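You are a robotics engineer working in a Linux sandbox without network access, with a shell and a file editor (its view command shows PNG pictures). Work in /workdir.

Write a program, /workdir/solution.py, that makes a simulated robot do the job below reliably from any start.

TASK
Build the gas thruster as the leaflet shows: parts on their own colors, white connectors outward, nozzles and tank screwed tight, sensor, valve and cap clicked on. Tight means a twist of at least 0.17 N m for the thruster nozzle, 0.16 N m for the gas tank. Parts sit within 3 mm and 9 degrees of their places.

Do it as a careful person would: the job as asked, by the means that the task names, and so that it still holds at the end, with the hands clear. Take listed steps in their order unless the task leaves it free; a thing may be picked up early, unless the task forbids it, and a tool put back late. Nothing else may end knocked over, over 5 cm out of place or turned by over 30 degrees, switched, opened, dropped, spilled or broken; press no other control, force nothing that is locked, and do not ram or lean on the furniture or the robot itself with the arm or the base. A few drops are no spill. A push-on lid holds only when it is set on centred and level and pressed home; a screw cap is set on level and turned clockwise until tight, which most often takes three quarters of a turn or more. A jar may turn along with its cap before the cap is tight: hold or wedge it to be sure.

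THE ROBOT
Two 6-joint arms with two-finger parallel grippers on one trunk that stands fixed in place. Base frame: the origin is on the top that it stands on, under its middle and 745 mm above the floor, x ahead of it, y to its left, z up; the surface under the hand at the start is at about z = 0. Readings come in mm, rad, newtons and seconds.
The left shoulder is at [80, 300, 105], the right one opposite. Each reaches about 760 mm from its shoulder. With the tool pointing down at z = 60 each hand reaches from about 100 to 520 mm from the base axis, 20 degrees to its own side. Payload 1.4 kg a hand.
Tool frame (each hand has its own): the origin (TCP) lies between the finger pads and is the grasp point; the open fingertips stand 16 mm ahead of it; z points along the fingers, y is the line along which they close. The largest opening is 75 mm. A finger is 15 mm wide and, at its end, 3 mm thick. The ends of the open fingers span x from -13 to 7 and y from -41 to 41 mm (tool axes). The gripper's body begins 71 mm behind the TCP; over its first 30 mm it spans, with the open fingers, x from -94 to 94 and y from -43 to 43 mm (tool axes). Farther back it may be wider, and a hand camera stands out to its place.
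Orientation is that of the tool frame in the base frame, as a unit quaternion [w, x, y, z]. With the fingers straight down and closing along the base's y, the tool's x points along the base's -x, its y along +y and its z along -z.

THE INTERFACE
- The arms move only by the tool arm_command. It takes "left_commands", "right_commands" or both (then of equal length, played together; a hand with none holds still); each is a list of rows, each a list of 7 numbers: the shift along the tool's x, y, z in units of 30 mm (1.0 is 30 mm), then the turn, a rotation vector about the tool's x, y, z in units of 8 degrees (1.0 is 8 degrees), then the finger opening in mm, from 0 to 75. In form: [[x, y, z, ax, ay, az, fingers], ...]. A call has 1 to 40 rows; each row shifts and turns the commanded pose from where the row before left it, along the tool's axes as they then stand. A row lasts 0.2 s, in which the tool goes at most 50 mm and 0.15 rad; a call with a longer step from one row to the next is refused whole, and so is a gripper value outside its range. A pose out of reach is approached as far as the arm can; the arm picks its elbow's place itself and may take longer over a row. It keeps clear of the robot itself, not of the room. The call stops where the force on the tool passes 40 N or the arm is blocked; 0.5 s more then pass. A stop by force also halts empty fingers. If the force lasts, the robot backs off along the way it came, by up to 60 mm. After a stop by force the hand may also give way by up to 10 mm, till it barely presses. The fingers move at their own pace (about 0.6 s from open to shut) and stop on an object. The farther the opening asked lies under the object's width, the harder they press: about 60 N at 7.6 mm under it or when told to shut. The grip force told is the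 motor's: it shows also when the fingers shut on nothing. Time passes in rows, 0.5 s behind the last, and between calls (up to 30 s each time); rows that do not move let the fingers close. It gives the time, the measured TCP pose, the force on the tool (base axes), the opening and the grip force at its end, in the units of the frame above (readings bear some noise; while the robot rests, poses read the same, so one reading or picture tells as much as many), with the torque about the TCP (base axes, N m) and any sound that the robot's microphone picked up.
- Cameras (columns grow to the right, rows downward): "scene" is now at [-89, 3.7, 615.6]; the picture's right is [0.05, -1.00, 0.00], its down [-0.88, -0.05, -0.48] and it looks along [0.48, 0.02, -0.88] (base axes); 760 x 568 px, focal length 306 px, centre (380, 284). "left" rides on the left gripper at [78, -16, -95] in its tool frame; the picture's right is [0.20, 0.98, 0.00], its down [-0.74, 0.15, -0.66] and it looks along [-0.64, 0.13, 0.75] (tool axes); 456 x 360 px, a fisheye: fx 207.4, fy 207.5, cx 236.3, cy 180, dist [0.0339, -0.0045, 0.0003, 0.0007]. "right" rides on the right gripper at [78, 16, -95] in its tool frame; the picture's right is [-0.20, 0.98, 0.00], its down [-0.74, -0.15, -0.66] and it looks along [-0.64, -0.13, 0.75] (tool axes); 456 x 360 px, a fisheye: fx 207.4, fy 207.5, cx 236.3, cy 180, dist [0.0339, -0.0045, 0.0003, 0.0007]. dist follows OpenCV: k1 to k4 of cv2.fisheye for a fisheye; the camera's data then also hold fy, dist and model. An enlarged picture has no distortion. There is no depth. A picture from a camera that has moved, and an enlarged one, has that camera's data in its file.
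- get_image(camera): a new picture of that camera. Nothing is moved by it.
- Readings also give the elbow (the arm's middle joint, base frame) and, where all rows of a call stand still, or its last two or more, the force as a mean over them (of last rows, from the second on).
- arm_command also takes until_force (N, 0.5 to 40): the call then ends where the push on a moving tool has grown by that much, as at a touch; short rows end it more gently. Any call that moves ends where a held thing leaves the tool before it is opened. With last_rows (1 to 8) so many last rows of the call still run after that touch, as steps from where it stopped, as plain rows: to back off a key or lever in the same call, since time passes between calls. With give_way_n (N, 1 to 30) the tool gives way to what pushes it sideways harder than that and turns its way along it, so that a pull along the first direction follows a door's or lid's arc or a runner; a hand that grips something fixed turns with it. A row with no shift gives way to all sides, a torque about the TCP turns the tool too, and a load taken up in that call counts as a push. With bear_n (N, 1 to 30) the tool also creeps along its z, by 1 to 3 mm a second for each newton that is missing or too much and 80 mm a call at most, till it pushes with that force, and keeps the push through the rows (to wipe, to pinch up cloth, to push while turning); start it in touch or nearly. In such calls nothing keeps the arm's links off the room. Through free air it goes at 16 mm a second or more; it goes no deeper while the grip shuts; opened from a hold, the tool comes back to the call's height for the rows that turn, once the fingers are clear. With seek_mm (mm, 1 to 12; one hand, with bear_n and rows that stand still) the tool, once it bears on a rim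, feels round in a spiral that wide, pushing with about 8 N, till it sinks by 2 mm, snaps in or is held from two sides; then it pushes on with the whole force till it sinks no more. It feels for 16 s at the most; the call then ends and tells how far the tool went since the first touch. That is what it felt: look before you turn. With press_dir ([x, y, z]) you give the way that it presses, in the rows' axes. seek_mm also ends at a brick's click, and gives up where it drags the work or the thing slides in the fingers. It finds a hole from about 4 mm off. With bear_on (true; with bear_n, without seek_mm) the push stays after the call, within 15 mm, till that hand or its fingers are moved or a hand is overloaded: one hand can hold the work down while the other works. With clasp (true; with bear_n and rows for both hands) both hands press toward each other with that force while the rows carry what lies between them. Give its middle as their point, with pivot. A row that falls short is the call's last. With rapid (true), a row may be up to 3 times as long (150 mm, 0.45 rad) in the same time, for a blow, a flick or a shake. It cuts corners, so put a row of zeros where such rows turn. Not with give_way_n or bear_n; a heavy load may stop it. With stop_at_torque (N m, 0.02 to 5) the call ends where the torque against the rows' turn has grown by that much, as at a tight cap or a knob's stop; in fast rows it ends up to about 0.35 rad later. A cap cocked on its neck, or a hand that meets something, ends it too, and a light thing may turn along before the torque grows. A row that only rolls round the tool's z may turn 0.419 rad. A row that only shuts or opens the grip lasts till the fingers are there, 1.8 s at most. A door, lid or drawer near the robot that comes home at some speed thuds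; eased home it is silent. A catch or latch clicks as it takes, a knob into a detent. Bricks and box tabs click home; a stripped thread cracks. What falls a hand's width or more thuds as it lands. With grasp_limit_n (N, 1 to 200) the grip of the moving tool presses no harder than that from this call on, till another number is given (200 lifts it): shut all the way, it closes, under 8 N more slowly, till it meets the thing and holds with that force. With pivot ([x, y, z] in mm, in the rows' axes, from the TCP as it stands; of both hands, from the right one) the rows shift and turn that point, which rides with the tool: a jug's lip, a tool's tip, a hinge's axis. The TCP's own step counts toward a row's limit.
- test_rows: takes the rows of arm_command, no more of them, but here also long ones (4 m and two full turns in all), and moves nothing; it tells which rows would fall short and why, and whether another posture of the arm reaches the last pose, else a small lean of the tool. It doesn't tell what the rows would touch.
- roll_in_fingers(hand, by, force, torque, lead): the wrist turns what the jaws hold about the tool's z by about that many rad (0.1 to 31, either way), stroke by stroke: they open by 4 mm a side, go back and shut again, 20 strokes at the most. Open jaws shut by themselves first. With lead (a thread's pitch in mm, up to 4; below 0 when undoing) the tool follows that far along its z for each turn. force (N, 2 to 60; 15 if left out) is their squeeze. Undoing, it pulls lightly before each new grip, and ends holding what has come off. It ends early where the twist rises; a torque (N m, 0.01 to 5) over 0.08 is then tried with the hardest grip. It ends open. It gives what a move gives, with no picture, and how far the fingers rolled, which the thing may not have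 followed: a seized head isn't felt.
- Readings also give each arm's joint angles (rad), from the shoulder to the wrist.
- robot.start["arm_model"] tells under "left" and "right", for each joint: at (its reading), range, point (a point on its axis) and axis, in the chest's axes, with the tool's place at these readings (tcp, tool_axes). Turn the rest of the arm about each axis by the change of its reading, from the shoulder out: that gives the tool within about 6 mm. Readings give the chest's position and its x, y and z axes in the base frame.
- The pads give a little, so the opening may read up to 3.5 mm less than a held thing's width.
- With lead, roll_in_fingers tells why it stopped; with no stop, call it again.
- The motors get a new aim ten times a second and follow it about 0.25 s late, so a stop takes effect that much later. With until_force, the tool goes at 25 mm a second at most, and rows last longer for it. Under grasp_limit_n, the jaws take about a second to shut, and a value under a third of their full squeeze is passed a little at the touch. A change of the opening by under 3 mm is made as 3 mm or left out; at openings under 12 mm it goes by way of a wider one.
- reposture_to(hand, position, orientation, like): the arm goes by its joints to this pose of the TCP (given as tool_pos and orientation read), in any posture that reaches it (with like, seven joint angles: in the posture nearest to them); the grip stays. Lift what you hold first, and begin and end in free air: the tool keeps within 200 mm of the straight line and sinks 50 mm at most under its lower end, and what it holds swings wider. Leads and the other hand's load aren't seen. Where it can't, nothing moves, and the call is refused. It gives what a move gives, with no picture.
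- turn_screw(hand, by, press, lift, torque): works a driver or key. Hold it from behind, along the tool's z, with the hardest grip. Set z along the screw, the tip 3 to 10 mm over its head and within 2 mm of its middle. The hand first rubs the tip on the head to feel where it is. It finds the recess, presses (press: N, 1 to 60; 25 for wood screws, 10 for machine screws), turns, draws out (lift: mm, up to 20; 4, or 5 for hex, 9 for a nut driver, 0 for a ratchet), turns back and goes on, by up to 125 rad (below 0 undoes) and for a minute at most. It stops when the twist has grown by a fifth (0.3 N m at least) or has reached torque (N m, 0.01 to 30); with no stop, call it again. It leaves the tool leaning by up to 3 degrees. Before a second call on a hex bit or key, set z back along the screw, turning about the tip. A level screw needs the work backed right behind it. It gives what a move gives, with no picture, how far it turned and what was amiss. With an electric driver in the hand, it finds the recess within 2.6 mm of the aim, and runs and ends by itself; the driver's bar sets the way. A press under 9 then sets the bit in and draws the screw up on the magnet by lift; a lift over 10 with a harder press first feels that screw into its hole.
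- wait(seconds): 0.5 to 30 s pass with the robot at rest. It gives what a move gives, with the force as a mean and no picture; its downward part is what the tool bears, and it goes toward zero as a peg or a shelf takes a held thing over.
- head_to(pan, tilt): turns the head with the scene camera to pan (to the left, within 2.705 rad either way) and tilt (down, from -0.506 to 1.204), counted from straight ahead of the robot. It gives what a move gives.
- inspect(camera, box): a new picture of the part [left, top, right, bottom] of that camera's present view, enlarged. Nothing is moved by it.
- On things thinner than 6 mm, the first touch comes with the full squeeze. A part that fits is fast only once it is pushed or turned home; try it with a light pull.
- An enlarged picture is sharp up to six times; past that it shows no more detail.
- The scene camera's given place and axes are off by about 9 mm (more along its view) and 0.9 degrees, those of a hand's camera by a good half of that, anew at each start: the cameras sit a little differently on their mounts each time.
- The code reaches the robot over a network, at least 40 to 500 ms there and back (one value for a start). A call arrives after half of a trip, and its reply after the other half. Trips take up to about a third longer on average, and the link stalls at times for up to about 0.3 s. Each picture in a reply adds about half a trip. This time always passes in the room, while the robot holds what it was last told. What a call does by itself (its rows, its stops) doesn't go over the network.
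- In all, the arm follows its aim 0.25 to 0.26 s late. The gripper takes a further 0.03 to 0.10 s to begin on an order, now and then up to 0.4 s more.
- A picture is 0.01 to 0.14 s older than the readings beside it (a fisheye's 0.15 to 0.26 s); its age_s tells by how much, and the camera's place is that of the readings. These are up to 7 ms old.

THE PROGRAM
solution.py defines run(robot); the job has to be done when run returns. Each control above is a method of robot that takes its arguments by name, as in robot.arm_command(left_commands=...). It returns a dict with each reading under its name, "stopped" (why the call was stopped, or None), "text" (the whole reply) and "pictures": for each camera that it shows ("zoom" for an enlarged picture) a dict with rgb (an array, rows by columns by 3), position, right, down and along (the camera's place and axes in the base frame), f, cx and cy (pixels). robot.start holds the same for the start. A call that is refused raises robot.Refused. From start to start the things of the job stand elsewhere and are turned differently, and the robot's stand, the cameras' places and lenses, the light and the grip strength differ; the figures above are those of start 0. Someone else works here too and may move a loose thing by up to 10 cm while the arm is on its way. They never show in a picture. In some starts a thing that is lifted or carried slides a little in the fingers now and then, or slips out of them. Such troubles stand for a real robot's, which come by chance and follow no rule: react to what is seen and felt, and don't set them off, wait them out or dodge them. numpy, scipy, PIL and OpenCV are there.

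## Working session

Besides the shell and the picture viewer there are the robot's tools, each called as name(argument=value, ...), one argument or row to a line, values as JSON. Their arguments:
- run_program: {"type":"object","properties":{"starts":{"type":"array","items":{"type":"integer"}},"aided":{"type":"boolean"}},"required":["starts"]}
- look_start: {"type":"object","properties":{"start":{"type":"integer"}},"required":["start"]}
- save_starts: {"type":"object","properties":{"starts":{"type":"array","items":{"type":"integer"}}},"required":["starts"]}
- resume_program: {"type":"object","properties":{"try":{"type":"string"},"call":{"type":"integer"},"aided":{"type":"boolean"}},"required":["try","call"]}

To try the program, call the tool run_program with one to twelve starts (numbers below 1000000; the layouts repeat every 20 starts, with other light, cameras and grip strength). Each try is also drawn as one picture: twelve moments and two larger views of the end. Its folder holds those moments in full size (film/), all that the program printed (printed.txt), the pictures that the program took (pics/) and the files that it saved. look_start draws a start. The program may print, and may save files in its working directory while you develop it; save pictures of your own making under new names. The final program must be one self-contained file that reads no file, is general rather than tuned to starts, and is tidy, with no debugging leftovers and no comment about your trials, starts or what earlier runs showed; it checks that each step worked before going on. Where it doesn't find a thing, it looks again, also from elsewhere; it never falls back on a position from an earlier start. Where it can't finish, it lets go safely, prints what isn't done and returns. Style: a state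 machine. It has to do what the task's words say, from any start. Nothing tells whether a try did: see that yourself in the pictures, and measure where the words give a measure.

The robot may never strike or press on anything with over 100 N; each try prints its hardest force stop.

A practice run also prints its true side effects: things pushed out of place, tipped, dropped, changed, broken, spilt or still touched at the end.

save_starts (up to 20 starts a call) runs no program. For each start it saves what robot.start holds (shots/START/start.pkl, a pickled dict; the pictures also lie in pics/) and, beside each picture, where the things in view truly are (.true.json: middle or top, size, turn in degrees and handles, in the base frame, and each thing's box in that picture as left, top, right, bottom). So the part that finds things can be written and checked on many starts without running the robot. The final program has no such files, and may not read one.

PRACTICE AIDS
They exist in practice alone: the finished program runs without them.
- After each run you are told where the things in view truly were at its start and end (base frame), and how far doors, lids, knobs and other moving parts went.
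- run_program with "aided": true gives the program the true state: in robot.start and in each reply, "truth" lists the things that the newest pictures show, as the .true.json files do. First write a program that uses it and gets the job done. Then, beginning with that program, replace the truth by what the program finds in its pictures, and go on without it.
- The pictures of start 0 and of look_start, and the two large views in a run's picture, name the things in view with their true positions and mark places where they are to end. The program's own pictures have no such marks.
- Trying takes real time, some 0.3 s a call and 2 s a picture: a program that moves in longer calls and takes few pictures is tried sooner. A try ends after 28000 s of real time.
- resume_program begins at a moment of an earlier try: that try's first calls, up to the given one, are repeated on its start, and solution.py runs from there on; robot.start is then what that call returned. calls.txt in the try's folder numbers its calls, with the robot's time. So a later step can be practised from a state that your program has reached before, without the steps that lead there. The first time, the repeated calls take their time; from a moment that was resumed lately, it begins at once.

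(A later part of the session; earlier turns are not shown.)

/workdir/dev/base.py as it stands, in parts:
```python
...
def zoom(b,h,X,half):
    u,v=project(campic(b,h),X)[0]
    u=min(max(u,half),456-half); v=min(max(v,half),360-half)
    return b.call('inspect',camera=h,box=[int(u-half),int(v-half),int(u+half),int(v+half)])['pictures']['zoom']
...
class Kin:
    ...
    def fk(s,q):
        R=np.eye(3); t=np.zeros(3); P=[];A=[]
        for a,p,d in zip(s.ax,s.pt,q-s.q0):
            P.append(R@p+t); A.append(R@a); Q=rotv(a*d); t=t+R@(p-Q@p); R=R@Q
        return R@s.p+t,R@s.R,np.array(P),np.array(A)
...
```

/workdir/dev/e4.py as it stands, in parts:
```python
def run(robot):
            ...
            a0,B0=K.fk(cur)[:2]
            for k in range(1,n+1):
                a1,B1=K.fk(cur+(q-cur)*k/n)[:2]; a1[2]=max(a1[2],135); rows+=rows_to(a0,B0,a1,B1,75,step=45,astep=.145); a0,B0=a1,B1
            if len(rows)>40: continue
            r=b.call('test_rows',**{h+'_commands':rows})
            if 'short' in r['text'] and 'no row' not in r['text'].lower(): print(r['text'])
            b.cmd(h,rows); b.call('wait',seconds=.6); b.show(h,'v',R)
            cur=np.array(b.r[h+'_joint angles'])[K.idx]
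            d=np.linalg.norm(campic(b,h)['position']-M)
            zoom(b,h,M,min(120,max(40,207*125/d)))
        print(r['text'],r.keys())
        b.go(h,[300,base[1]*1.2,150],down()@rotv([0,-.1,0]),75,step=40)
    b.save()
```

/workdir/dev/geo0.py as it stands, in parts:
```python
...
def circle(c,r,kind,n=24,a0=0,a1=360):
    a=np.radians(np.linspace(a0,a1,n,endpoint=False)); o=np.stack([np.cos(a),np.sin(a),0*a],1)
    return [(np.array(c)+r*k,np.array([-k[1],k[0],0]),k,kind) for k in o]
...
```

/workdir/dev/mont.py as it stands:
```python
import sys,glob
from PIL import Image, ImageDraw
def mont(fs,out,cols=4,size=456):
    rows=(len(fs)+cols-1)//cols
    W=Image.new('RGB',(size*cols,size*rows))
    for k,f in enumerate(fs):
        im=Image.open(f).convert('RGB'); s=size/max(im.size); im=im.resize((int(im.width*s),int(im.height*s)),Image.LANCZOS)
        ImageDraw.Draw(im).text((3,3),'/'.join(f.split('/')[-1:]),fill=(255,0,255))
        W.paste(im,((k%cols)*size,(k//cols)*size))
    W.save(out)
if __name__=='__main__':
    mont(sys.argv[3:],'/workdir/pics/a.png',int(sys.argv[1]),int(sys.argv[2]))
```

```bash
cd /workdir; ls runs; R=$(ls -d runs/*/ | tail -3 | head -1); cut -c1-300 $R/printed.txt | head -50; python3 dev/mont.py 10 190 $R/pics/*zoom.png
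```

```text
002_start0
003_start0
004_start0
005_start0
006_start0
006_start12
006_start26
v t 5.5 p [344.4 262.  147.7] rot [ 0.05 -0.1  -0.14] F [2.2, -0.1, 0.7] T [0.02, -0.03, 0.0] gap 75.0 0.0 q [0.009, 0.148, 0.0, 1.576, 1.415, 1.573, 0.941] None dt 0.80
v t 8.5 p [319.2 267.3 139.9] rot [0.2  0.36 0.17] F [0.8, -0.3, 1.1] T [0.04, 0.02, 0.01] gap 75.0 0.0 q [-0.01, 0.054, 0.0, 1.712, 1.382, 1.573, 0.939] None dt 0.76
v t 11.5 p [270.6 215.5 154. ] rot [-0.4  -0.47 -0.06] F [1.9, -0.1, 0.6] T [-0.01, -0.02, -0.02] gap 75.0 0.0 q [0.199, -0.126, 0.0, 1.827, 1.429, 1.567, 1.176] None dt 0.94
v t 14.4 p [259.4 232.6 145.5] rot [-0.35  0.32  0.39] F [1.0, -0.3, 0.5] T [-0.06, 0.03, 0.01] gap 75.0 0.1 q [0.337, -0.157, 0.0, 1.871, 1.438, 1.826, 1.178] None dt 0.76
v t 18.2 p [216.5 106.2 166.5] rot [ 0.81  0.26 -0.19] F [0.0, 0.7, -0.7] T [-0.02, 0.04, -0.04] gap 75.0 0.1 q [0.901, -0.19, 0.0, 1.817, 1.358, 1.84, 1.398] None dt 1.46
v t 22.1 p [430.1 180.6 151.4] rot [-0.22 -0.18 -0.22] F [0.3, -0.6, 0.8] T [0.03, 0.01, 0.01] gap 75.0 0.1 q [0.314, 0.019, 0.0, 1.787, 0.895, 1.831, 1.742] None dt 0.87
v t 27.1 p [429.9 184.9 167.4] rot [-0.17  0.06  0.24] F [0.8, -0.5, 0.5] T [0.0, 0.01, 0.03] gap 75.0 0.1 q [0.206, -0.045, 0.0, 1.841, 0.653, 1.51, 0.653] None dt 0.83
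v t 30.9 p [363.6  24.6 148. ] rot [-0.23  0.08  0.07] F [-1.2, 2.0, -1.0] T [-0.03, 0.02, -0.02] gap 75.0 0.1 q [0.819, 0.068, 0.0, 1.784, 0.607, 1.883, 0.426] None dt 0.87
v t 34.9 p [248.  236.8 148.9] rot [ 0.28 -0.47 -0.36] F [0.1, -1.6, 0.9] T [-0.01, -0.04, 0.04] gap 75.0 0.0 q [0.499, -0.248, 0.0, 1.946, 1.314, 1.866, 0.335] None dt 1.51
v t 38.1 p [274.6 291.5 147.2] rot [ 0.1   0.03 -0.  ] F [-1.6, -0.3, -0.1] T [-0.01, 0.0, 0.0] gap 75.0 0.0 q [0.223, -0.176, 0.0, 1.901, 1.295, 1.861, 0.195] None dt 0.78
v t 42.5 p [426.2 183.9 162.8] rot [-0.28 -0.13  0.17] F [-2.4, 1.5, -2.5] T [0.0, -0.02, -0.06] gap 75.0 0.1 q [0.387, 0.487, 0.0, 1.058, 1.44, 1.843, 0.33] None dt 1.74
v t 45.9 p [458.1 235.7 149.6] rot [ 0.18  0.   -0.52] F [0.7, 0.0, 1.7] T [0.01, 0.03, -0.02] gap 75.0 0.1 q [0.201, 0.517, 0.0, 1.056, 1.405, 1.841, 0.728] None dt 0.78
v t 50.2 p [248.1  30.1 139.5] rot [0.05 0.27 0.38] F [1.0, -1.9, 0.5] T [-0.03, 0.02, 0.0] gap 75.0 0.0 q [1.031, 0.396, 0.0, 1.297, 1.47, 1.827, 0.476] None dt 1.47
v t 53.2 p [152.5  22.7 138.2] rot [ 0.51 -0.26  0.18] F [1.3, -2.1, 0.9] T [-0.01, -0.01, 0.0] gap 75.0 0.0 q [1.213, 0.246, 0.0, 1.497, 1.405, 1.578, 0.274] None dt 0.84
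v t 59.0 p [180.4 -45.9 159.5] rot [-0.28 -0.03  0.14] F [0.1, 0.8, -0.9] T [0.04, -0.02, 0.02] gap 75.0 0.0 q [1.225, 0.272, 0.0, 1.361, 1.332, 1.307, -1.185] None dt 1.52
v t 62.4 p [319.5 -15.6 137.2] rot [-0.59  0.12 -0.52] F [0.5, -0.5, 1.4] T [0.0, 0.05, 0.01] gap 75.0 0.0 q [0.995, 0.356, 0.0, 1.374, 1.232, 1.583, -1.562] None dt 0.75
v t 67.5 p [195.3  10.9 155.7] rot [ 0.58 -0.08  0.13] F [1.8, -1.4, 0.2] T [0.01, -0.01, -0.02] gap 75.0 0.0 q [1.035, -0.037, 0.0, 1.761, 1.016, 1.272, -0.431] None dt 1.48
v t 71.3 p [168.3  78.9 142.9] rot [-0.09  0.14 -0.16] F [-0.3, -0.6, -0.2] T [0.03, 0.07, 0.04] gap 75.0 0.1 q [1.023, -0.616, 0.0, 2.309, 0.771, 1.25, -0.784] None dt 0.76
v t 75.5 p [270.4 170.6 138.6] rot [ 0.    0.14 -0.58] F [-0.7, -0.1, -1.4] T [0.0, 0.03, -0.04] gap 75.0 0.2 q [0.901, -0.499, 0.0, 2.286, 0.763, 2.037, -0.251] None dt 0.78
v t 79.5 p [367.4 252.9 156.9] rot [0.27 0.   0.85] F [-1.2, -0.1, -1.2] T [0.01, 0.05, 0.05] gap 75.0 0.1 q [0.271, -0.332, 0.0, 2.105, 0.675, 1.656, -0.538] None dt 1.46
v t 83.8 p [312.5 332.7 154.5] rot [-0.2  -0.26  0.06] F [0.7, -0.3, -0.3] T [0.08, -0.03, -0.02] gap 75.0 0.1 q [-0.197, -0.548, 0.0, 2.22, 0.768, 1.524, 0.223] None dt 0.80
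v t 87.2 p [332.6 331.9 140.1] rot [ 0.08 -0.24  0.01] F [-0.4, -1.4, -0.1] T [0.05, 0.05, -0.02] gap 75.0 0.1 q [-0.435, -0.192, 0.0, 2.026, 0.969, 1.185, 0.609] None dt 0.75
v t 90.8 p [206.6 356.  161.2] rot [-0.42 -0.05  0.18] F [1.7, 0.8, 0.4] T [-0.02, -0.02, 0.03] gap 75.0 0.0 q [-0.799, -0.372, 0.0, 2.026, 1.442, 1.255, 0.353] None dt 1.49
v t 95.6 p [169.9 415.6 162.2] rot [-0.17  0.47  0.01] F [0.5, -1.8, -1.2] T [0.02, -0.01, 0.0] gap 75.0 0.1 q [-0.918, -0.417, 0.0, 1.988, 1.435, 1.295, -0.735] None dt 0.67
v t 101.4 p [274.  382.1 163.6] rot [ 0.4  -0.11 -0.15] F [0.8, 1.0, 0.9] T [-0.01, 0.07, -0.04] gap 75.0 0.1 q [-0.892, -0.564, 0.0, 2.279, 0.922, 1.007, 0.777] None dt 0.70
v t 107.0 p [243.7 229.5 138.9] rot [-0.28  0.04 -0.05] F [1.6, 0.9, 0.9] T [-0.02, -0.01, 0.01] gap 75.0 0.0 q [0.456, -0.855, 0.0, 2.4, 0.922, 1.887, 0.941] None dt 0.66
v t 115.1 p [197.2 -50.  134.3] rot [ 0.59 -0.15  0.41] F [0.3, 0.8, -0.1] T [0.03, 0.0, 0.07] gap 75.0 0.0 q [1.363, -0.178, 0.0, 2.192, 0.445, 1.684, -1.642] None dt 1.45
v t 122.1 p [415.1 -51.5 173. ] rot [-0.36 -0.72 -0.67] F [-2.5, 1.5, -1.2] T [0.02, -0.08, 0.02] gap 75.0 0.1 q [0.646, 0.869, 0.0, 0.436, 1.428, 1.255, 0.368] None dt 1.55
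every row is in reach dict_keys(['stopped', 'text', 'every row is in reach', 'truth', 'pictures'])
v t 129.2 p [ 306.3 -229.3  162.4] rot [ 0.11 -0.23 -0.12] F [-0.1, 0.0, 0.1] T [0.0, 0.0, 0.01] gap 75.0 0.0 q [0.227, 0.103, 0.0, 1.567, 1.466, 1.569, 0.304] None dt 1.63
v t 132.8 p [ 331.3 -242.5  158.1] rot [-0.03  0.25  0.55] F [-1.1, -0.2, -1.3] T [0.01, 0.04, -0.01] gap 75.0 0.2 q [0.098, 0.147, 0.0, 1.538, 1.464, 1.571, 0.766] None dt 0.86
v t 135.8 p [ 291.7 -194.7  167.2] rot [-0.08 -0.21 -0.34] F [1.2, -0.1, 0.6] T [-0.02, -0.02, 0.01] gap 75.0 0.1 q [0.281, 0.019, 0.0, 1.639, 1.48, 1.573, 1.014] None dt 0.89
v t 139.1 p [ 282.9 -238.4  139.5] rot [-0.09  0.14 -0.15] F [2.2, 0.4, 1.2] T [-0.02, 0.03, -0.01] gap 75.0 0.2 q [0.164, -0.019, 0.0, 1.787, 1.377, 1.573, 0.604] None dt 0.78
v t 142.3 p [ 259.2 -270.9  153.6] rot [-0.01 -0.    0.34] F [0.9, 0.7, 1.6] T [-0.02, 0.04, 0.01] gap 75.0 0.1 q [-0.003, -0.291, 0.0, 1.951, 1.311, 1.546, 0.625] None dt 0.84
v t 145.5 p [ 391.9 -191.8  157.1] rot [ 0.16 -0.1  -0.49] F [-1.3, -0.8, -0.2] T [0.02, 0.06, 0.03] gap 75.0 0.0 q [0.255, 0.047, 0.0, 1.672, 0.983, 1.541, 0.384] None dt 1.51
v t 149.2 p [ 320.3 -121.7  149.9] rot [ 0.23 -0.22  0.49] F [-2.8, -1.5, -2.3] T [0.05, -0.02, 0.04] gap 75.0 0.0 q [0.536, 0.319, 0.0, 1.353, 1.464, 1.569, 0.476] None dt 0.77
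v t 152.6 p [396.6 -83.6 154.9] rot [-0.23  0.33 -0.78] F [-1.9, -2.0, -1.7] T [0.06, 0.02, -0.02] gap 75.0 0.0 q [0.672, 0.588, 0.0, 0.942, 1.473, 1.85, 0.126] None dt 0.82
v t 156.7 p [411.4  54.1 142.6] rot [-0.47 -0.12  0.39] F [-1.6, -2.4, -0.6] T [-0.02, -0.03, 0.03] gap 75.0 0.1 q [0.71, 0.632, 0.0, 0.963, 1.115, 1.541, 0.895] None dt 0.79
v t 160.3 p [425.4 -79.5 137.1] rot [0.35 0.4  0.42] F [2.0, 1.6, 0.6] T [0.0, 0.0, 0.05] gap 75.0 0.1 q [0.555, 0.272, 0.0, 1.503, 0.935, 1.831, 1.1] None dt 0.74
v t 163.9 p [ 321.1 -134.4  162.4] rot [-0.38 -0.44  0.  ] F [1.0, 0.4, -0.5] T [-0.01, -0.05, 0.01] gap 75.0 0.1 q [0.428, 0.155, 0.0, 1.51, 1.473, 1.58, 1.463] None dt 1.45
v t 167.4 p [202.9 -17.7 140.3] rot [ 0.21  0.29 -0.23] F [-0.5, 1.1, 1.1] T [-0.02, 0.04, 0.02] gap 75.0 0.0 q [0.96, 0.159, 0.0, 1.595, 1.388, 1.566, 1.562] None dt 0.80
v t 172.0 p [402.4  -0.2 140.1] rot [-0.21  0.15 -0.18] F [1.7, 0.7, 0.5] T [0.01, 0.02, -0.04] gap 75.0 0.1 q [0.595, 0.127, 0.0, 1.859, 0.466, 1.494, 1.553] None dt 0.94
v t 175.4 p [ 382.8 -159.1  139.9] rot [ 0.24 -0.36  0.39] F [1.7, 1.1, 0.4] T [0.03, -0.02, -0.01] gap 75.0 0.1 q [0.251, -0.093, 0.0, 1.957, 0.84, 1.497, 1.562] None dt 1.00
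v t 179.4 p [178.4 -57.1 164.3] rot [ 0.06  0.34 -0.52] F [1.2, 0.1, 1.2] T [-0.04, 0.01, -0.02] gap 75.0 0.1 q [0.878, -0.557, 0.0, 2.258, 0.759, 1.417, 1.112] None dt 0.84
v t 182.9 p [ 168.8 -174.   168.4] rot [ 0.58 -0.52  0.31] F [0.7, -0.9, 1.5] T [0.05, 0.01, 0.03] gap 75.0 0.0 q [1.026, -0.923, 0.0, 2.281, 1.119, 1.943, 0.913] None dt 1.71
v t 187.1 p [159.5  47.  140.8] rot [-0.76  0.43 -0.54] F [-1.0, -1.5, -0.3] T [-0.04, -0.01, -0.04] gap 75.0 0.1 q [1.223, -0.117, 0.0, 1.986, 0.592, 1.529, 0.412] None dt 0.69
v t 191.1 p [202.4   9.5 142.9] rot [ 0.43 -0.16  0.54] F [0.6, 1.2, 1.5] T [0.01, 0.02, 0.02] gap 75.0 0.2 q [1.192, -0.209, 0.0, 2.063, 0.585, 1.602, -0.284] None dt 1.02
v t 194.4 p [300.   31.3 141.3] rot [ 0.11 -0.28  0.28] F [-1.3, -1.6, -0.3] T [-0.03, -0.03, 0.03] gap 75.0 0.0 q [1.1, 0.101, 0.0, 1.791, 0.585, 1.929, -0.124] None dt 0.82
v t 198.6 p [ 460.3 -147.   154.2] rot [-0.12  0.14 -0.53] F [-2.2, -0.5, -0.6] T [-0.03, 0.0, -0.03] gap 75.0 0.0 q [0.318, 0.112, 0.0, 1.717, 0.627, 1.283, -0.684] None dt 1.24
v t 202.5 p [ 343.3 -266.1  153.9] rot [ 0.2  -0.04  0.27] F [-0.4, 0.1, -0.4] T [-0.03, -0.03, 0.04] gap 75.0 0.0 q [0.009, 0.073, 0.0, 1.63, 1.293, 1.288, -0.356] None dt 1.03
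```

View /workdir/pics/a.png

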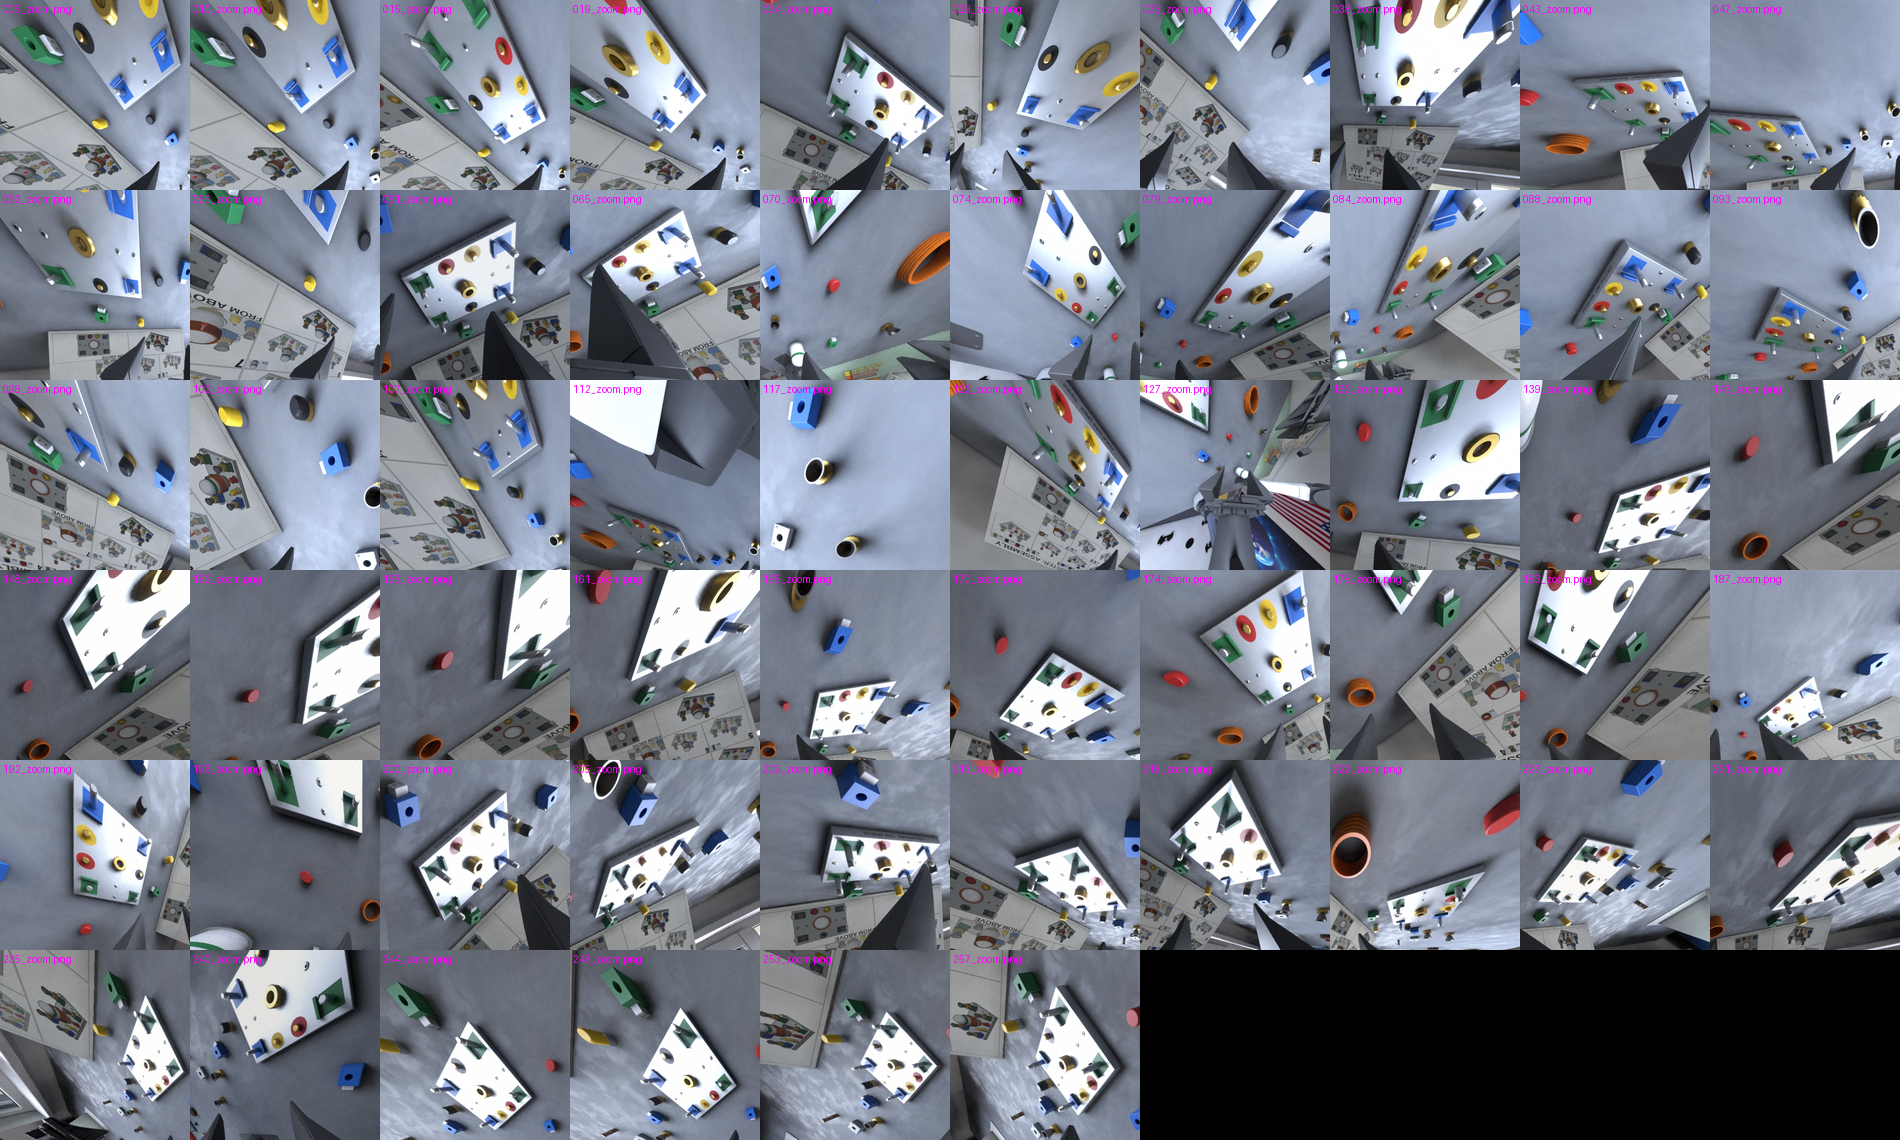

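```bash
mkdir -p /workdir/src; cd /workdir; cat > src/10_geometry.py <<'E'
# ---------------------------------------------------------------- geometry
# Lengths are in mm, angles in rad. A pose is a 4 x 4 matrix in the base frame.

UP = np.array([0.0, 0.0, 1.0])


def unit(v):
    return v / (np.linalg.norm(v, axis=-1, keepdims=True) + 1e-12)


def rotation(vector):
    return cv2.Rodrigues(np.array(vector, float))[0]


def rotation_vector(matrix):
    return Rotation.from_matrix(matrix).as_rotvec()


def pose(position=(0, 0, 0), matrix=np.eye(3)):
    result = np.eye(4)
    result[:3, :3], result[:3, 3] = matrix, position
    return result


def upright(x, y, z=0.0, yaw=0.0):
    return pose((x, y, z), rotation((0, 0, yaw)))


def inverse(frame):
    return pose(-frame[:3, :3].T @ frame[:3, 3], frame[:3, :3].T)


def carry(frame, points):
    return np.asarray(points, float) @ frame[:3, :3].T + frame[:3, 3]


def shifted(frame, shift):
    return pose(frame[:3, 3] + shift, frame[:3, :3])


def nudged(frame, twist):
    """The frame shifted by twist[:3] and turned about its own origin by twist[3:]."""
    return pose(frame[:3, 3] + twist[:3], rotation(twist[3:]) @ frame[:3, :3])


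def difference(frame, reference):
    """The twist that nudges the reference onto the frame."""
    turn = rotation_vector(frame[:3, :3] @ reference[:3, :3].T)
    return np.concatenate([frame[:3, 3] - reference[:3, 3], turn])


def yaw_of(frame):
    return math.atan2(frame[1, 0], frame[0, 0])


def lean_of(frame):
    return math.acos(np.clip(frame[2, 2], -1, 1))


def wrap(angle):
    return (angle + math.pi) % math.tau - math.pi


def heading(angle):
    return np.array([math.cos(angle), math.sin(angle), 0.0])


def spread(position, degrees):
    """Standard deviations of a twist; either argument may be one value or three."""
    return np.concatenate([np.ones(3) * position, np.ones(3) * np.radians(degrees)])


E
cat > src/20_shapes.py <<'E'
# ---------------------------------------------------------------- shapes
# An edge has a contrast: the direction in RGB in which its inner side stands out.

ANY = (0.0, 0.0, 0.0)
DARK = (-0.4, -0.4, -0.4)
BRIGHT = (0.4, 0.4, 0.4)
BLUE = (-1.0, 0.0, 1.0)
GREEN = (-1.0, 1.4, -0.4)
RED = (1.0, -0.7, -0.3)
YELLOW = (0.6, 0.4, -1.0)
ORANGE = (1.0, -0.2, -0.8)


def edge_rows(points, tangents, outward, contrast):
    """Edge samples as rows of point, tangent, outward direction and contrast."""
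    columns = np.broadcast_arrays(points, tangents, outward, np.array(contrast, float))
    return np.hstack(columns).astype(float)


def ring(centre, radius, contrast, step=1.6):
    angles = np.linspace(0, math.tau, max(8, int(math.tau * radius / step)), endpoint=False)
    outward = np.stack([np.cos(angles), np.sin(angles), 0 * angles], 1)
    return edge_rows(centre + radius * outward, np.cross(UP, outward), outward, contrast)


def stroke(start, end, outward, contrast, step=1.6):
    start, end = np.array(start, float), np.array(end, float)
    count = max(2, int(np.linalg.norm(end - start) / step))
    points = start + (np.arange(count)[:, None] + 0.5) / count * (end - start)
    return edge_rows(points, unit(end - start), np.array(outward, float), contrast)


class Lathe:
    """A round solid, from (radius, z, contrast of the flank that follows) going up."""

    def __init__(self, profile, centre=(0, 0)):
        self.centre = np.array([*centre, 0.0])
        self.profile = profile
        radii, levels = [p[0] for p in profile], [p[1] for p in profile]
        self.levels = np.linspace(levels[0] + 0.1, levels[-1] - 0.1,
                                  int((levels[-1] - levels[0]) / 1.2) + 2)
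        self.radii = np.interp(self.levels, levels, radii)

    def hides(self, eye, points, margin):
        points = points - self.centre
        sight = eye - self.centre - points
        part = (self.levels - points[:, 2:]) / (sight[:, 2:] + 1e-9)
        off = np.hypot(points[:, :1] + part * sight[:, :1], points[:, 1:2] + part * sight[:, 1:2])
        return ((part > 1e-3) & (part < 1) & (off < self.radii + margin)).any(1)

    def outline(self, eye):
        eye = eye - self.centre
        reach, bearing = math.hypot(eye[0], eye[1]) + 1e-6, math.atan2(eye[1], eye[0])
        rows = []
        for (r0, z0, contrast), (r1, z1, _) in zip(self.profile, self.profile[1:]):
            if contrast is None or z1 - z0 < 0.3:
                continue
            slope = (r1 - r0) / (z1 - z0)
            cosine = (r0 + slope * (eye[2] - z0)) / reach
            if abs(cosine) > 0.97:
                continue
            for side in (-1, 1):
                out = heading(bearing + side * math.acos(cosine))
                rows.append(stroke(self.centre + r0 * out + z0 * UP, self.centre + r1 * out + z1 * UP,
                                   out - slope * UP, contrast))
        return rows


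class Block:
    """A box with rounded edges, from its low and high corner."""

    def __init__(self, low, high, contrast=None, crease=None, rounding=0.7):
        self.low, self.high = np.array(low, float), np.array(high, float)
        self.contrast, self.crease, self.rounding = contrast, crease, rounding

    def hides(self, eye, points, margin):
        margin = margin - self.rounding / 2
        sight = eye - points + 1e-9
        first, second = (self.low - margin - points) / sight, (self.high + margin - points) / sight
        enter, leave = np.minimum(first, second).max(1), np.maximum(first, second).min(1)
        return (enter < leave) & (leave > 0) & (enter < 1)

    def outline(self, eye):
        rows, axes = [], np.eye(3)
        if self.contrast is None:
            return rows
        middle, half = (self.low + self.high) / 2, (self.high - self.low) / 2 - self.rounding
        for along, sign_a, sign_b in itertools.product(range(3), (-1, 1), (-1, 1)):
            faces = sign_a * axes[along - 1], sign_b * axes[along - 2]
            centre = middle + (faces[0] + faces[1]) * half
            seen = [face @ unit(eye - centre) > 0.02 for face in faces]
            if not any(seen) or (all(seen) and self.crease is None):
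                continue
            out = unit(faces[0] + faces[1])
            if not all(seen):
                normal = unit(np.cross(axes[along], eye - centre))
                out = normal * np.sign(normal @ out)
            centre, span = centre + self.rounding * out, (half[along] - 0.5) * axes[along]
            rows.append(stroke(centre - span, centre + span, faces[0] if all(seen) else out,
                               self.crease if all(seen) else self.contrast))
        return rows


class Shape:
    """Solids, and the edges that are marked on them."""

    def __init__(self, solids, marks=()):
        self.solids, self.marks = solids, list(marks)

    def hides(self, frame, eye, points, margin):
        local = inverse(frame)
        eye, points = carry(local, eye), carry(local, points)
        return np.any([solid.hides(eye, points, margin) for solid in self.solids], 0)

    def edges(self, frame, eye, blockers=()):
        """Points, normals across the line of sight and contrasts of the edges in view."""
        local_eye = carry(inverse(frame), eye)
        rows = np.vstack(self.marks + [r for solid in self.solids for r in solid.outline(local_eye)])
        points, turn = carry(frame, rows[:, :3]), frame[:3, :3].T
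        normals = unit(np.cross(rows[:, 3:6] @ turn, points - eye))
        normals *= np.sign(np.sum(normals * (rows[:, 6:9] @ turn), 1) + 1e-9)[:, None]
        hidden = self.hides(frame, eye, points, -0.3)
        for shape, place in blockers:
            hidden |= shape.hides(place, eye, points, 1.0)
        return points[~hidden], normals[~hidden], rows[~hidden, 9:]


PLATE_TOP = 14.0
STEMS = {"blue": [(-62, -44), (-62, 44)], "green": [(62, -44), (62, 44)]}
STUDS = {"valve": (0, 50), "sensor": (-19, -50), "cap": (19, -50)}


def manifold_shape():
    """The manifold, with its origin in the middle of its underside."""
    top = PLATE_TOP
    solids = [Block((-80, -65, 0), (80, 65, top)), Lathe([(12, top, None), (12, top + 14, None)])]
    marks = [ring((0, 0, top + 14), 6.4, DARK)]
    for colour, contrast in (("blue", BLUE), ("green", GREEN)):
        for x, y in STEMS[colour]:
            out = np.sign(x)
            solids.append(Lathe([(4.2, top, None), (4.2, top + 33, None)], (x, y)))
            fence = sorted((45.5 * out, 49.3 * out))
            solids.append(Block((fence[0], y - 12, top), (fence[1], y + 12, top + 6)))
            marks.append(stroke((x + 12 * out, y - 11, top), (x + 12 * out, y + 11, top),
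                                (out, 0, 0), contrast))
            marks += [stroke((x - 9 * out, y + 12 * side, top), (x + 11 * out, y + 12 * side, top),
                             (0, side, 0), contrast) for side in (-1, 1)]
    for name, contrast in (("valve", DARK), ("sensor", YELLOW), ("cap", RED)):
        solids.append(Lathe([(4.6, top, None), (4.6, top + 10, None)], STUDS[name]))
        marks.append(ring((*STUDS[name], top), 12, contrast))
    marks += [ring((x, 0, top + 1.3), 1.35, DARK) for x in (-70, -45, 45, 70)]
    for side in (-1, 1):
        marks.append(stroke((-77, 64.6 * side, top), (77, 64.6 * side, top), (0, side, 0), BRIGHT, 5))
        marks.append(stroke((79.6 * side, -62, top), (79.6 * side, 62, top), (side, 0, 0), BRIGHT, 5))
    return Shape(solids, marks)


MANIFOLD = manifold_shape()


E
cat > src/30_vision.py <<'E'
# ---------------------------------------------------------------- vision

class Picture:
    """A picture with its camera; the frame's axes are right, down and along the view."""

    def __init__(self, data, frame=None):
        self.rgb = cv2.GaussianBlur(np.asarray(data["rgb"], np.float32), (0, 0), 0.8)
        self.size = np.array(self.rgb.shape[1::-1])
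        self.lens = Lens(data)
        self.frame = camera_frame(data) if frame is None else frame

    @property
    def eye(self):
        return self.frame[:3, 3]

    def project(self, points):
        return self.lens.project(carry(inverse(self.frame), points))

    def rays(self, pixels):
        return self.lens.rays(pixels) @ self.frame[:3, :3].T

    def on_level(self, pixels, height):
        rays = self.rays(pixels)
        return self.eye + rays * (height - self.eye[2]) / np.minimum(rays[..., 2:], -1e-3)

    def shows(self, pixels, border=3):
        return np.all((pixels > border) & (pixels < self.size - border), -1)

    def sample(self, pixels, image=None):
        grid = (pixels.reshape(-1, pixels.shape[-2], 2) - 0.5).astype(np.float32)
        values = cv2.remap(self.rgb if image is None else image, grid, None, cv2.INTER_LINEAR,
                           borderMode=cv2.BORDER_REPLICATE)
        return values.reshape(*pixels.shape[:-1], -1)

    def trace(self, shape, frame, blockers):
        """A shape's edges here: points, normals, contrasts, pixels and pixels per mm of normal."""
        points, normals, contrasts = shape.edges(frame, self.eye, blockers)
        pixels = self.project(points)
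        steps = (self.project(points + 0.1 * normals) - pixels) / 0.1
        keep = self.shows(pixels)
        return points[keep], normals[keep], contrasts[keep], pixels[keep], steps[keep]


class Lens:
    def __init__(self, data):
        self.focal, self.centre = data["f"], np.array([data["cx"], data["cy"]])
        self.bend = np.array(data["dist"]) if data.get("model") == "fisheye" else None

    def project(self, points):
        flat, depth = points[..., :2], points[..., 2:]
        if self.bend is None:
            return self.centre + self.focal * flat / np.maximum(depth, 1e-3)
        angle = np.arctan2(np.linalg.norm(flat, axis=-1, keepdims=True), depth)
        return self.centre + self.focal * unit(flat) * self.bent(angle)

    def bent(self, angle):
        return angle * np.polyval([*self.bend[::-1], 1], angle ** 2)

    def rays(self, pixels):
        flat = (np.asarray(pixels, float) - self.centre) / self.focal
        if self.bend is None:
            return unit(np.concatenate([flat, np.ones_like(flat[..., :1])], -1))
        angles = np.linspace(0, 1.7, 200)
        angle = np.interp(np.linalg.norm(flat, axis=-1, keepdims=True), self.bent(angles), angles)
        return np.concatenate([unit(flat) * np.sin(angle), np.cos(angle)], -1)


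def camera_frame(data):
    axes = np.array([data["right"], data["down"], data["along"]], float).T
    return pose(data["position"], Rotation.from_matrix(axes).as_matrix())


def edge_strength(slopes, levels, contrasts):
    """How well colour slopes across edges agree with their contrasts, relative to the light."""
    signed = -np.sum(slopes * contrasts, -1)
    strength = np.where(contrasts.any(-1), signed, 0.55 * np.linalg.norm(slopes, axis=-1))
    return strength / (levels + 40)


def search(picture, shape, frame, radius, blockers=(), blur=2.0):
    """Slide the shape over the level it stands on, by up to radius; gives best pose and score."""
    points, _, contrasts, pixels, steps = picture.trace(shape, frame, blockers)
    if len(points) < 12:
        return frame, 0.0
    pick = np.linspace(0, len(points) - 1, min(len(points), 160)).astype(int)
    points, contrasts, across = points[pick], contrasts[pick], unit(steps[pick])
    spacing = max(blur / np.median(np.linalg.norm(steps, axis=1)), radius / 30)
    blur = max(blur, 0.6 * spacing * np.median(np.linalg.norm(steps, axis=1)))
    ticks = np.arange(-radius, radius + spacing, spacing)
    shifts = np.array([(x, y, 0) for x in ticks for y in ticks if math.hypot(x, y) <= radius])
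    image = cv2.GaussianBlur(picture.rgb, (0, 0), blur)
    pixels = picture.project(points + shifts[:, None])
    outer, inner = (picture.sample(pixels + s * blur * across, image) for s in (1, -1))
    strength = edge_strength(outer - inner, (outer + inner).mean(-1) / 2, contrasts)
    scores = np.mean(np.tanh(np.maximum(strength, 0) / 0.15) * picture.shows(pixels), 1)
    return shifted(frame, shifts[np.argmax(scores)]), float(scores.max())


def find_edges(picture, pixels, across, contrasts, window):
    """For each edge sample: how many pixels off the nearest clear edge lies, and its strength."""
    offsets = np.arange(-window - 3, window + 3.1, 0.5)
    lines = pixels[:, None] + offsets[:, None] * across[:, None]
    sideways = (across[:, ::-1] * (-1.5, 1.5))[:, None]
    colours = sum(picture.sample(lines + k * sideways) for k in (-1, 0, 1)) / 3
    slopes = 2 * gaussian_filter1d(colours, 1.5, axis=1, order=1)
    strength = edge_strength(slopes, colours.mean((1, 2))[:, None], contrasts[:, None])[:, 5:-5]
    offsets, rows = offsets[5:-5], np.arange(len(pixels))
    before, here, after = strength[:, :-2], strength[:, 1:-1], strength[:, 2:]
    peaks = np.where((here >= before) & (here > after), here, 0)
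    best = np.argmax(np.sqrt(np.maximum(peaks, 0)) * np.exp(-0.8 * (offsets[1:-1] / window) ** 2), 1)
    before, here, after = before[rows, best], here[rows, best], after[rows, best]
    fine = 0.25 * (before - after) / np.minimum(before - 2 * here + after, -1e-9)
    return offsets[best + 1] + np.clip(fine, -0.5, 0.5), peaks[rows, best]


@dataclass
class Fit:
    frame: np.ndarray
    information: np.ndarray
    support: float
    count: int


def fit(pictures, shape, frame, deviation, blockers=(), windows=(10, 7, 5, 3, 3), prior=None):
    """Settle a shape's edges on those of the pictures; deviation is that of the prior pose."""
    prior = frame if prior is None else prior
    stiffness = np.diag(1 / deviation ** 2)
    for window in windows:
        gains, offsets, trust = [], [], []
        for picture in pictures:
            points, normals, contrasts, pixels, steps = picture.trace(shape, frame, blockers)
            if len(points) == 0:
                continue
            offset, strength = find_edges(picture, pixels, unit(steps), contrasts, window)
            lever = np.hstack([normals, np.cross(points - frame[:3, 3], normals)])
            gains.append(lever * np.linalg.norm(steps, axis=1)[:, None])
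            offsets.append(offset)
            trust.append(np.clip((strength - 0.008) / 0.025, 0, 1))
        if not gains:
            return Fit(frame, np.zeros((6, 6)), 0.0, 0)
        gains, offsets, trust = np.vstack(gains), np.concatenate(offsets), np.concatenate(trust)
        pull, twist = stiffness @ difference(prior, frame), np.zeros(6)
        for scale in np.geomspace(window, max(0.25 * window, 0.9), 8):
            weights = trust / (1 + ((offsets - gains @ twist) / scale) ** 2) ** 2
            weighted = gains.T * weights / EDGE_NOISE ** 2
            twist = np.linalg.solve(weighted @ gains + stiffness, weighted @ offsets + pull)
        frame = nudged(frame, twist)
    agree = trust * (np.abs(offsets - gains @ twist) < 1.2)
    return Fit(frame, weighted @ gains, float(agree.mean()), int(agree.sum()))


EDGE_NOISE = 1.5  # pixels, allowing for neighbouring samples erring alike


E
cat > src/00_header.py <<'E'
import itertools
import math
from dataclasses import dataclass, field

import cv2
import numpy as np
from scipy.ndimage import gaussian_filter1d
from scipy.spatial.transform import Rotation

E
cat > dev/lib.py <<'E'
import glob,sys,json,pickle,os
for _f in sorted(glob.glob('/workdir/src/*.py')): exec(compile(open(_f).read(),_f,'exec'))
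np.set_printoptions(precision=2,suppress=True,linewidth=170)
def load(f):
    p=json.load(open(f.replace('.png','.json')))
    p['rgb']=cv2.imread(f)[...,::-1].copy()
    return p
def overlay(pic,items,S=2,blockers=()):
    im=cv2.resize(np.clip(pic.rgb,0,255).astype(np.uint8),None,fx=S,fy=S,interpolation=cv2.INTER_CUBIC)
    for shape,frame in items:
        P,N,C,u,st=pic.trace(shape,frame,blockers)
        if len(u)==0: continue
        off,s=find_edges(pic,u,unit(st),C,3)
        for a,o,k in zip(u,off,s):
            cv2.circle(im,tuple(np.int32(a*S)),1,(255,0,255) if abs(o)<1.2 and k>.015 else (0,255,255),-1)
    return im
def sheet(ims,cols,size=None,out='/workdir/pics/a.png',labels=None):
    size=size or max(ims[0].shape[:2]); rows=(len(ims)+cols-1)//cols
    h=max(int(im.shape[0]*size/max(im.shape[:2])) for im in ims)
    W=np.zeros((rows*h,cols*size,3),np.uint8)
    for k,im in enumerate(ims):
        s=size/max(im.shape[:2]); im=cv2.resize(im,(int(im.shape[1]*s),int(im.shape[0]*s)),interpolation=cv2.INTER_AREA)
        if labels: cv2.putText(im,str(labels[k]),(3,14),0,.5,(255,255,0),1)
        W[(k//cols)*h:,(k%cols)*size:][:im.shape[0],:im.shape[1]]=im
    cv2.imwrite(out,W[...,::-1])
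E
cat > dev/cal0.py <<'E'
exec(open('/workdir/dev/lib.py').read())
sys.path.insert(0,'dev'); import base
from scipy.optimize import least_squares
out={}
for run,s in(('006_start0',0),('006_start12',12),('006_start26',6)):
    st=pickle.load(open(f'shots/{s}/start.pkl','rb')); L=pickle.load(open(f'runs/{run}/log.pkl','rb'))
    t=[t for t in json.load(open(f'shots/{s}/pics/000_scene.true.json'))['things'] if 'manifold' in t['name']][0]
    M=upright(*t['centre'][:2],0,np.radians(t['yaw']))
    fs=sorted(glob.glob(f'runs/{run}/pics/*zoom.png')); k=0
    for n,kw,r,p in L:
        if 'left_tool_pos' in r: last=r
        if n!='inspect': continue
        h=kw['camera']; pic=Picture(load(fs[k])); k+=1
        best=None
        for tw in ([0,0,0],[3,0,0],[-3,0,0],[0,3,0],[0,-3,0],[0,0,3],[0,0,-3]):
            F,sc=search(pic,MANIFOLD,nudged(M,np.r_[0,0,0,np.radians(tw)]),30,blur=3)
            f=fit([pic],MANIFOLD,F,spread(20,5),windows=(14,14,10,7,5,3,3))
            if best is None or f.count>best.count: best=f
            if f.support>.75: break
        f=best; sd=np.sqrt(np.diag(np.linalg.inv(f.information+1e-6*np.eye(6))))
        d=difference(f.frame,M)
        out.setdefault((run,h),[]).append(dict(M=M,f=f.frame,info=f.information,support=f.support,count=f.count,cam=pic.frame,r=last,sd=sd))
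pickle.dump(out,open('dev/cal0.pkl','wb'))
for k,v in out.items(): print(k,sum(x['support']>.55 and x['count']>120 for x in v),np.array([x['support'] for x in v]))
E
time python3 dev/cal0.py
```

```text
('006_start0', 'left') 22 [1.   0.99 0.96 0.98 0.97 0.98 1.   0.98 0.91 0.84 0.97 0.84 0.98 0.78 0.93 0.97 0.98 0.88 0.79 0.73 0.73 0.75 0.83 0.75 0.   0.92 0.93 0.99]
('006_start0', 'right') 25 [0.91 0.83 0.92 0.82 0.7  0.88 0.92 0.96 0.97 1.   0.99 0.82 0.97 0.96 0.88 0.62 0.8  0.81 0.93 0.91 0.87 0.63 0.92 0.99 0.96 0.97 0.92 0.94]
('006_start12', 'left') 26 [0.91 0.84 0.88 0.89 0.97 0.96 0.98 0.89 0.82 1.   0.98 0.99 0.98 0.97 0.98 1.   0.98 0.94 0.98 0.98 1.   0.95 0.84 0.   0.88 0.47 0.98 0.91]
('006_start12', 'right') 24 [0.98 0.98 0.99 0.98 0.92 0.99 0.98 0.98 0.97 0.97 0.98 0.98 0.99 0.93 0.93 0.92 0.93 0.97 0.83 0.87 0.93 1.   0.98 1.   1.   0.97 0.99 0.97]
('006_start26', 'left') 25 [0.99 0.95 1.   1.   0.98 0.98 0.83 0.96 0.94 0.98 0.97 0.91 0.92 0.86 0.88 0.8  0.99 0.99 0.93 0.9  0.43 0.65 1.   0.96 1.   0.91 0.94 0.99]
('006_start26', 'right') 19 [0.87 0.87 0.72 0.82 0.94 0.92 0.85 0.91 0.23 0.33 0.12 0.95 0.88 0.82 0.81 1.   0.   1.   0.35 0.4  0.09 0.   0.8  1.   0.97 0.86 0.75 0.84]
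real	0m13.530s
user	0m13.296s
sys	0m0.449s
```

```bash
cd /workdir; cat > dev/cal1.py <<'E'
exec(open('/workdir/dev/lib.py').read())
sys.path.insert(0,'dev'); import base
from scipy.optimize import least_squares
D=pickle.load(open('dev/cal0.pkl','rb'))
def grav(P,A,p):
    # torque about each joint from lumped masses
    ms=[(1.4,(P[1]+P[2])/2,1),(1.0,(P[2]+P[3])/2,2),(.45,P[3],2),(.4,P[4],3),(.9,(P[5]+p)/2+(P[5]-p)*.2,5)]
    return np.array([sum(np.cross(c-P[j],[0,0,-9.81*m])@A[j] for m,c,k in ms if k>=j) for j in range(6)])/1000
for (run,h),V in D.items():
    s=int(run.split('start')[1])%20; st=pickle.load(open(f'shots/{s}/start.pkl','rb')); K=base.Kin(st,h)
    V=[v for v in V if v['support']>.7 and v['count']>150 and v['sd'][3:].max()<np.radians(.3)]
    for v in V:
        v['T']=pose(*base.pose(v['r'],h)); v['q']=np.array(v['r'][h+'_joint angles'])[K.idx]
        p,R,v['P'],v['A']=K.fk(v['q']); v['g']=grav(v['P'],v['A'],p); v['fk']=pose(p,R)
        v['rel']=inverse(v['cam'])@v['f']; v['mount']=inverse(v['T'])@v['cam']
    def res(x,mode):
        out=[]
        for v in V:
            dq=np.radians(x[:6]); e=x[15:]
            if mode>=1: dq=dq+np.radians(np.r_[0,e[:4],0]*v['g'])
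            if mode==3: dq=dq+np.radians(e[4:10])*(v['q']-K.q0)
            T=pose(*K.fk(v['q']+dq)[:2])@inverse(v['fk'])@v['T']
            if mode==2: T=nudged(T,np.r_[e[4:7],np.radians(e[7:10])])
            C=T@nudged(v['mount'],np.r_[x[6:9],np.radians(x[9:12])])
            M=nudged(v['M'],np.r_[x[12:14],0,0,0,np.radians(x[14])])
            # error at the tcp
            Tm=M@inverse(v['rel'])@inverse(nudged(v['mount'],np.r_[x[6:9],np.radians(x[9:12])]))
            d=difference(Tm,T); out.append(np.r_[d[:3],np.degrees(d[3:])*3])
        return np.r_[np.concatenate(out),x[12:15]/.5,x[:12]/30,x[15:]/30]
    print(run,h,len(V))
    for mode,n in((0,15),(1,19),(2,25),(3,25)):
        r=least_squares(res,np.zeros(n),args=(mode,),loss='soft_l1'); e=r.fun[:6*len(V)].reshape(-1,6)/[1,1,1,3,3,3]
        print('  ',mode,'rms',e.std(0),'dq',r.x[:6],'mount',r.x[6:12],r.x[15:])
E
time python3 dev/cal1.py
```

```text
006_start0 left 15
   0 rms [0.4  0.68 0.95 0.52 0.3  0.17] dq [ 1.55  0.14  0.08 -0.15  3.44 -2.36] mount [-6.08 -7.95 -3.6   0.42  0.24 -0.85] []
   1 rms [0.39 0.64 0.87 0.56 0.27 0.19] dq [ 1.58 -0.38 -0.32 -0.25  3.4   0.61] mount [-5.22 -1.9  -3.42  0.3   0.36  2.15] [ 0.06  0.09  0.06 -0.19]
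   2 rms [0.43 0.35 0.94 0.07 0.11 0.11] dq [ 1.    0.3   3.33 -0.83  3.07 -0.45] mount [-6.1  -4.06 -2.89  0.21  0.51  0.9 ] [ 0.02 -0.4   0.71  1.15  0.07 -3.62  6.04 -0.14 -1.3  -0.18]
   3 rms [0.44 0.64 0.86 0.5  0.3  0.21] dq [ 1.68 -4.34  2.01 -0.53  3.57 -0.64] mount [-6.66 -4.59 -4.88  0.51  0.14  0.93] [ 0.47 -0.22  0.27 -4.51 -0.22 -3.63 -0.17  0.43 -2.13  0.22]
006_start0 right 19
   0 rms [0.54 0.87 1.11 0.36 0.26 0.23] dq [ 0.57 -0.17  0.82 -1.12  1.11 -6.68] mount [-2.14 10.14 -4.64 -0.53  0.48  7.23] []
   1 rms [0.72 0.86 1.12 0.29 0.19 0.25] dq [ 0.55 -0.57 -0.82 -0.88  1.12 -5.73] mount [-1.89  7.94 -2.78 -0.57  0.49  6.19] [ 0.04  0.23  0.22 -0.27]
   2 rms [0.62 0.62 0.99 0.18 0.18 0.11] dq [ 0.03  0.    0.76 -0.5   0.51 -6.57] mount [-1.97  9.75 -2.76 -0.37  0.58  7.26] [ 0.02 -0.08  0.45  1.23 -2.42  1.98  1.54  0.03 -1.1  -0.13]
   3 rms [0.76 0.95 1.03 0.24 0.2  0.22] dq [ 0.4   2.72 -2.76 -0.3   1.1  -5.21] mount [-1.83  6.87 -0.79 -0.54  0.32  5.62] [-0.29  0.48 -0.36 -2.7   0.18  2.88  0.14 -0.68 -1.59  0.05]
006_start12 left 20
   0 rms [0.39 0.58 0.88 0.3  0.15 0.14] dq [ 0.69 -0.14  0.43 -3.37  0.38 -5.21] mount [ 0.97 -6.21 -0.7   0.49  0.05 -2.83] []
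   1 rms [0.4  0.66 0.79 0.25 0.08 0.13] dq [ 0.72 -0.72 -0.32 -3.2   0.38 -2.88] mount [ 1.58 -1.33  0.62  0.47  0.17 -0.53] [0.07 0.1  0.29 0.83]
   2 rms [0.32 0.58 0.76 0.11 0.08 0.12] dq [-0.3  -0.2   0.06 -3.15  0.07 -2.81] mount [ 1.46 -0.84  1.3   0.51  0.26 -0.4 ] [  0.04   0.02   0.23   1.25 -14.48  -3.74   1.74   0.22  -0.53   0.04]
   3 rms [0.37 0.58 0.81 0.23 0.08 0.2 ] dq [ 0.71 -4.25  1.89 -3.49  0.46 -3.02] mount [ 1.18 -1.62 -0.49  0.51  0.15 -0.63] [ 0.4  -0.18  0.72 -0.51  0.25 -3.   -0.24  0.55 -0.65 -0.04]
006_start12 right 23
   0 rms [0.75 0.64 2.15 0.47 0.22 0.35] dq [ 0.94 -0.35  1.34 -1.15  1.37 -5.41] mount [ 1.23  6.22 -1.46 -0.7  -0.13  3.37] []
   1 rms [0.7  0.67 2.12 0.46 0.22 0.35] dq [ 0.91 -0.18  0.13 -1.06  1.33 -2.89] mount [ 2.12  0.84 -1.26 -0.66 -0.2   0.81] [-0.01  0.19 -0.11 -0.6 ]
   2 rms [0.53 0.49 2.02 0.1  0.12 0.14] dq [ 0.5   0.14 -0.46 -0.84  0.21 -2.44] mount [ 2.32 -0.01  0.14 -0.46  0.13  0.7 ] [ 0.01  0.27  0.04  0.95 -0.16  0.01  3.68 -0.2  -1.56  0.08]
   3 rms [0.77 0.66 2.06 0.45 0.18 0.37] dq [ 0.87  4.58 -2.96 -0.67  1.36 -3.91] mount [ 1.45  3.12  0.46 -0.68 -0.27  1.8 ] [-0.51  0.69 -0.13 -1.72  0.04  4.   -0.3  -0.02 -0.96  0.1 ]
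006_start26 left 9
   0 rms [0.74 0.25 1.34 0.45 0.18 0.17] dq [ 0.15  0.21  0.7  -0.73 -0.59 -4.93] mount [ -1.93 -13.33  -7.13   0.12  -0.02  -4.26] []
   1 rms [0.68 0.37 1.16 0.38 0.09 0.17] dq [ 0.16 -0.4  -1.7  -0.23 -0.54 -1.59] mount [-0.2  -6.44 -4.6   0.05  0.12 -0.9 ] [0.08 0.33 0.13 1.44]
   2 rms [0.52 0.27 1.16 0.09 0.1  0.12] dq [-0.29  0.47 -1.36  0.29 -1.43 -0.25] mount [ 0.26 -3.34 -4.89 -0.    0.13  0.41] [ 0.03  0.19  0.17  1.13  0.24  0.23  0.14 -0.01 -1.17 -0.16]
   3 rms [0.7  0.13 1.11 0.34 0.1  0.18] dq [ 0.27 -3.24  0.8  -0.07 -0.54 -0.63] mount [-0.5  -4.18 -3.44  0.02 -0.46  0.16] [ 0.37 -0.11 -0.25 -3.78 -0.09 -2.64  0.05 -1.33 -3.24  0.03]
006_start26 right 17
   0 rms [0.6  0.79 0.67 0.28 0.11 0.12] dq [-1.47  0.24  1.04  2.43  1.72  4.99] mount [ -7.54 -13.31   2.7    0.76   0.16  -7.51] []
   1 rms [0.55 0.92 0.51 0.21 0.12 0.12] dq [-1.39  0.37 -1.63  2.84  1.67  6.97] mount [ -7.53 -17.34   5.47   0.86   0.19  -9.48] [-0.    0.32  0.35  0.15]
   2 rms [0.41 0.44 0.61 0.13 0.07 0.11] dq [ 0.08  0.13 -0.67  3.88  1.37 -0.25] mount [-8.35 -3.67  3.25  0.85  0.31 -2.25] [ 0.02  0.05  0.5   0.76 12.68  4.31 -5.07  0.17 -0.53 -0.12]
   3 rms [0.35 0.68 0.55 0.22 0.13 0.2 ] dq [-0.75  1.09 -2.88  2.77  1.57  3.8 ] mount [ -7.54 -11.16   5.08   0.91   0.33  -6.32] [-0.05  0.47  0.57  1.36 -0.55  0.35  0.21  0.64  0.46  0.2 ]
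real	0m27.750s
user	0m27.846s
sys	0m0.064s
```

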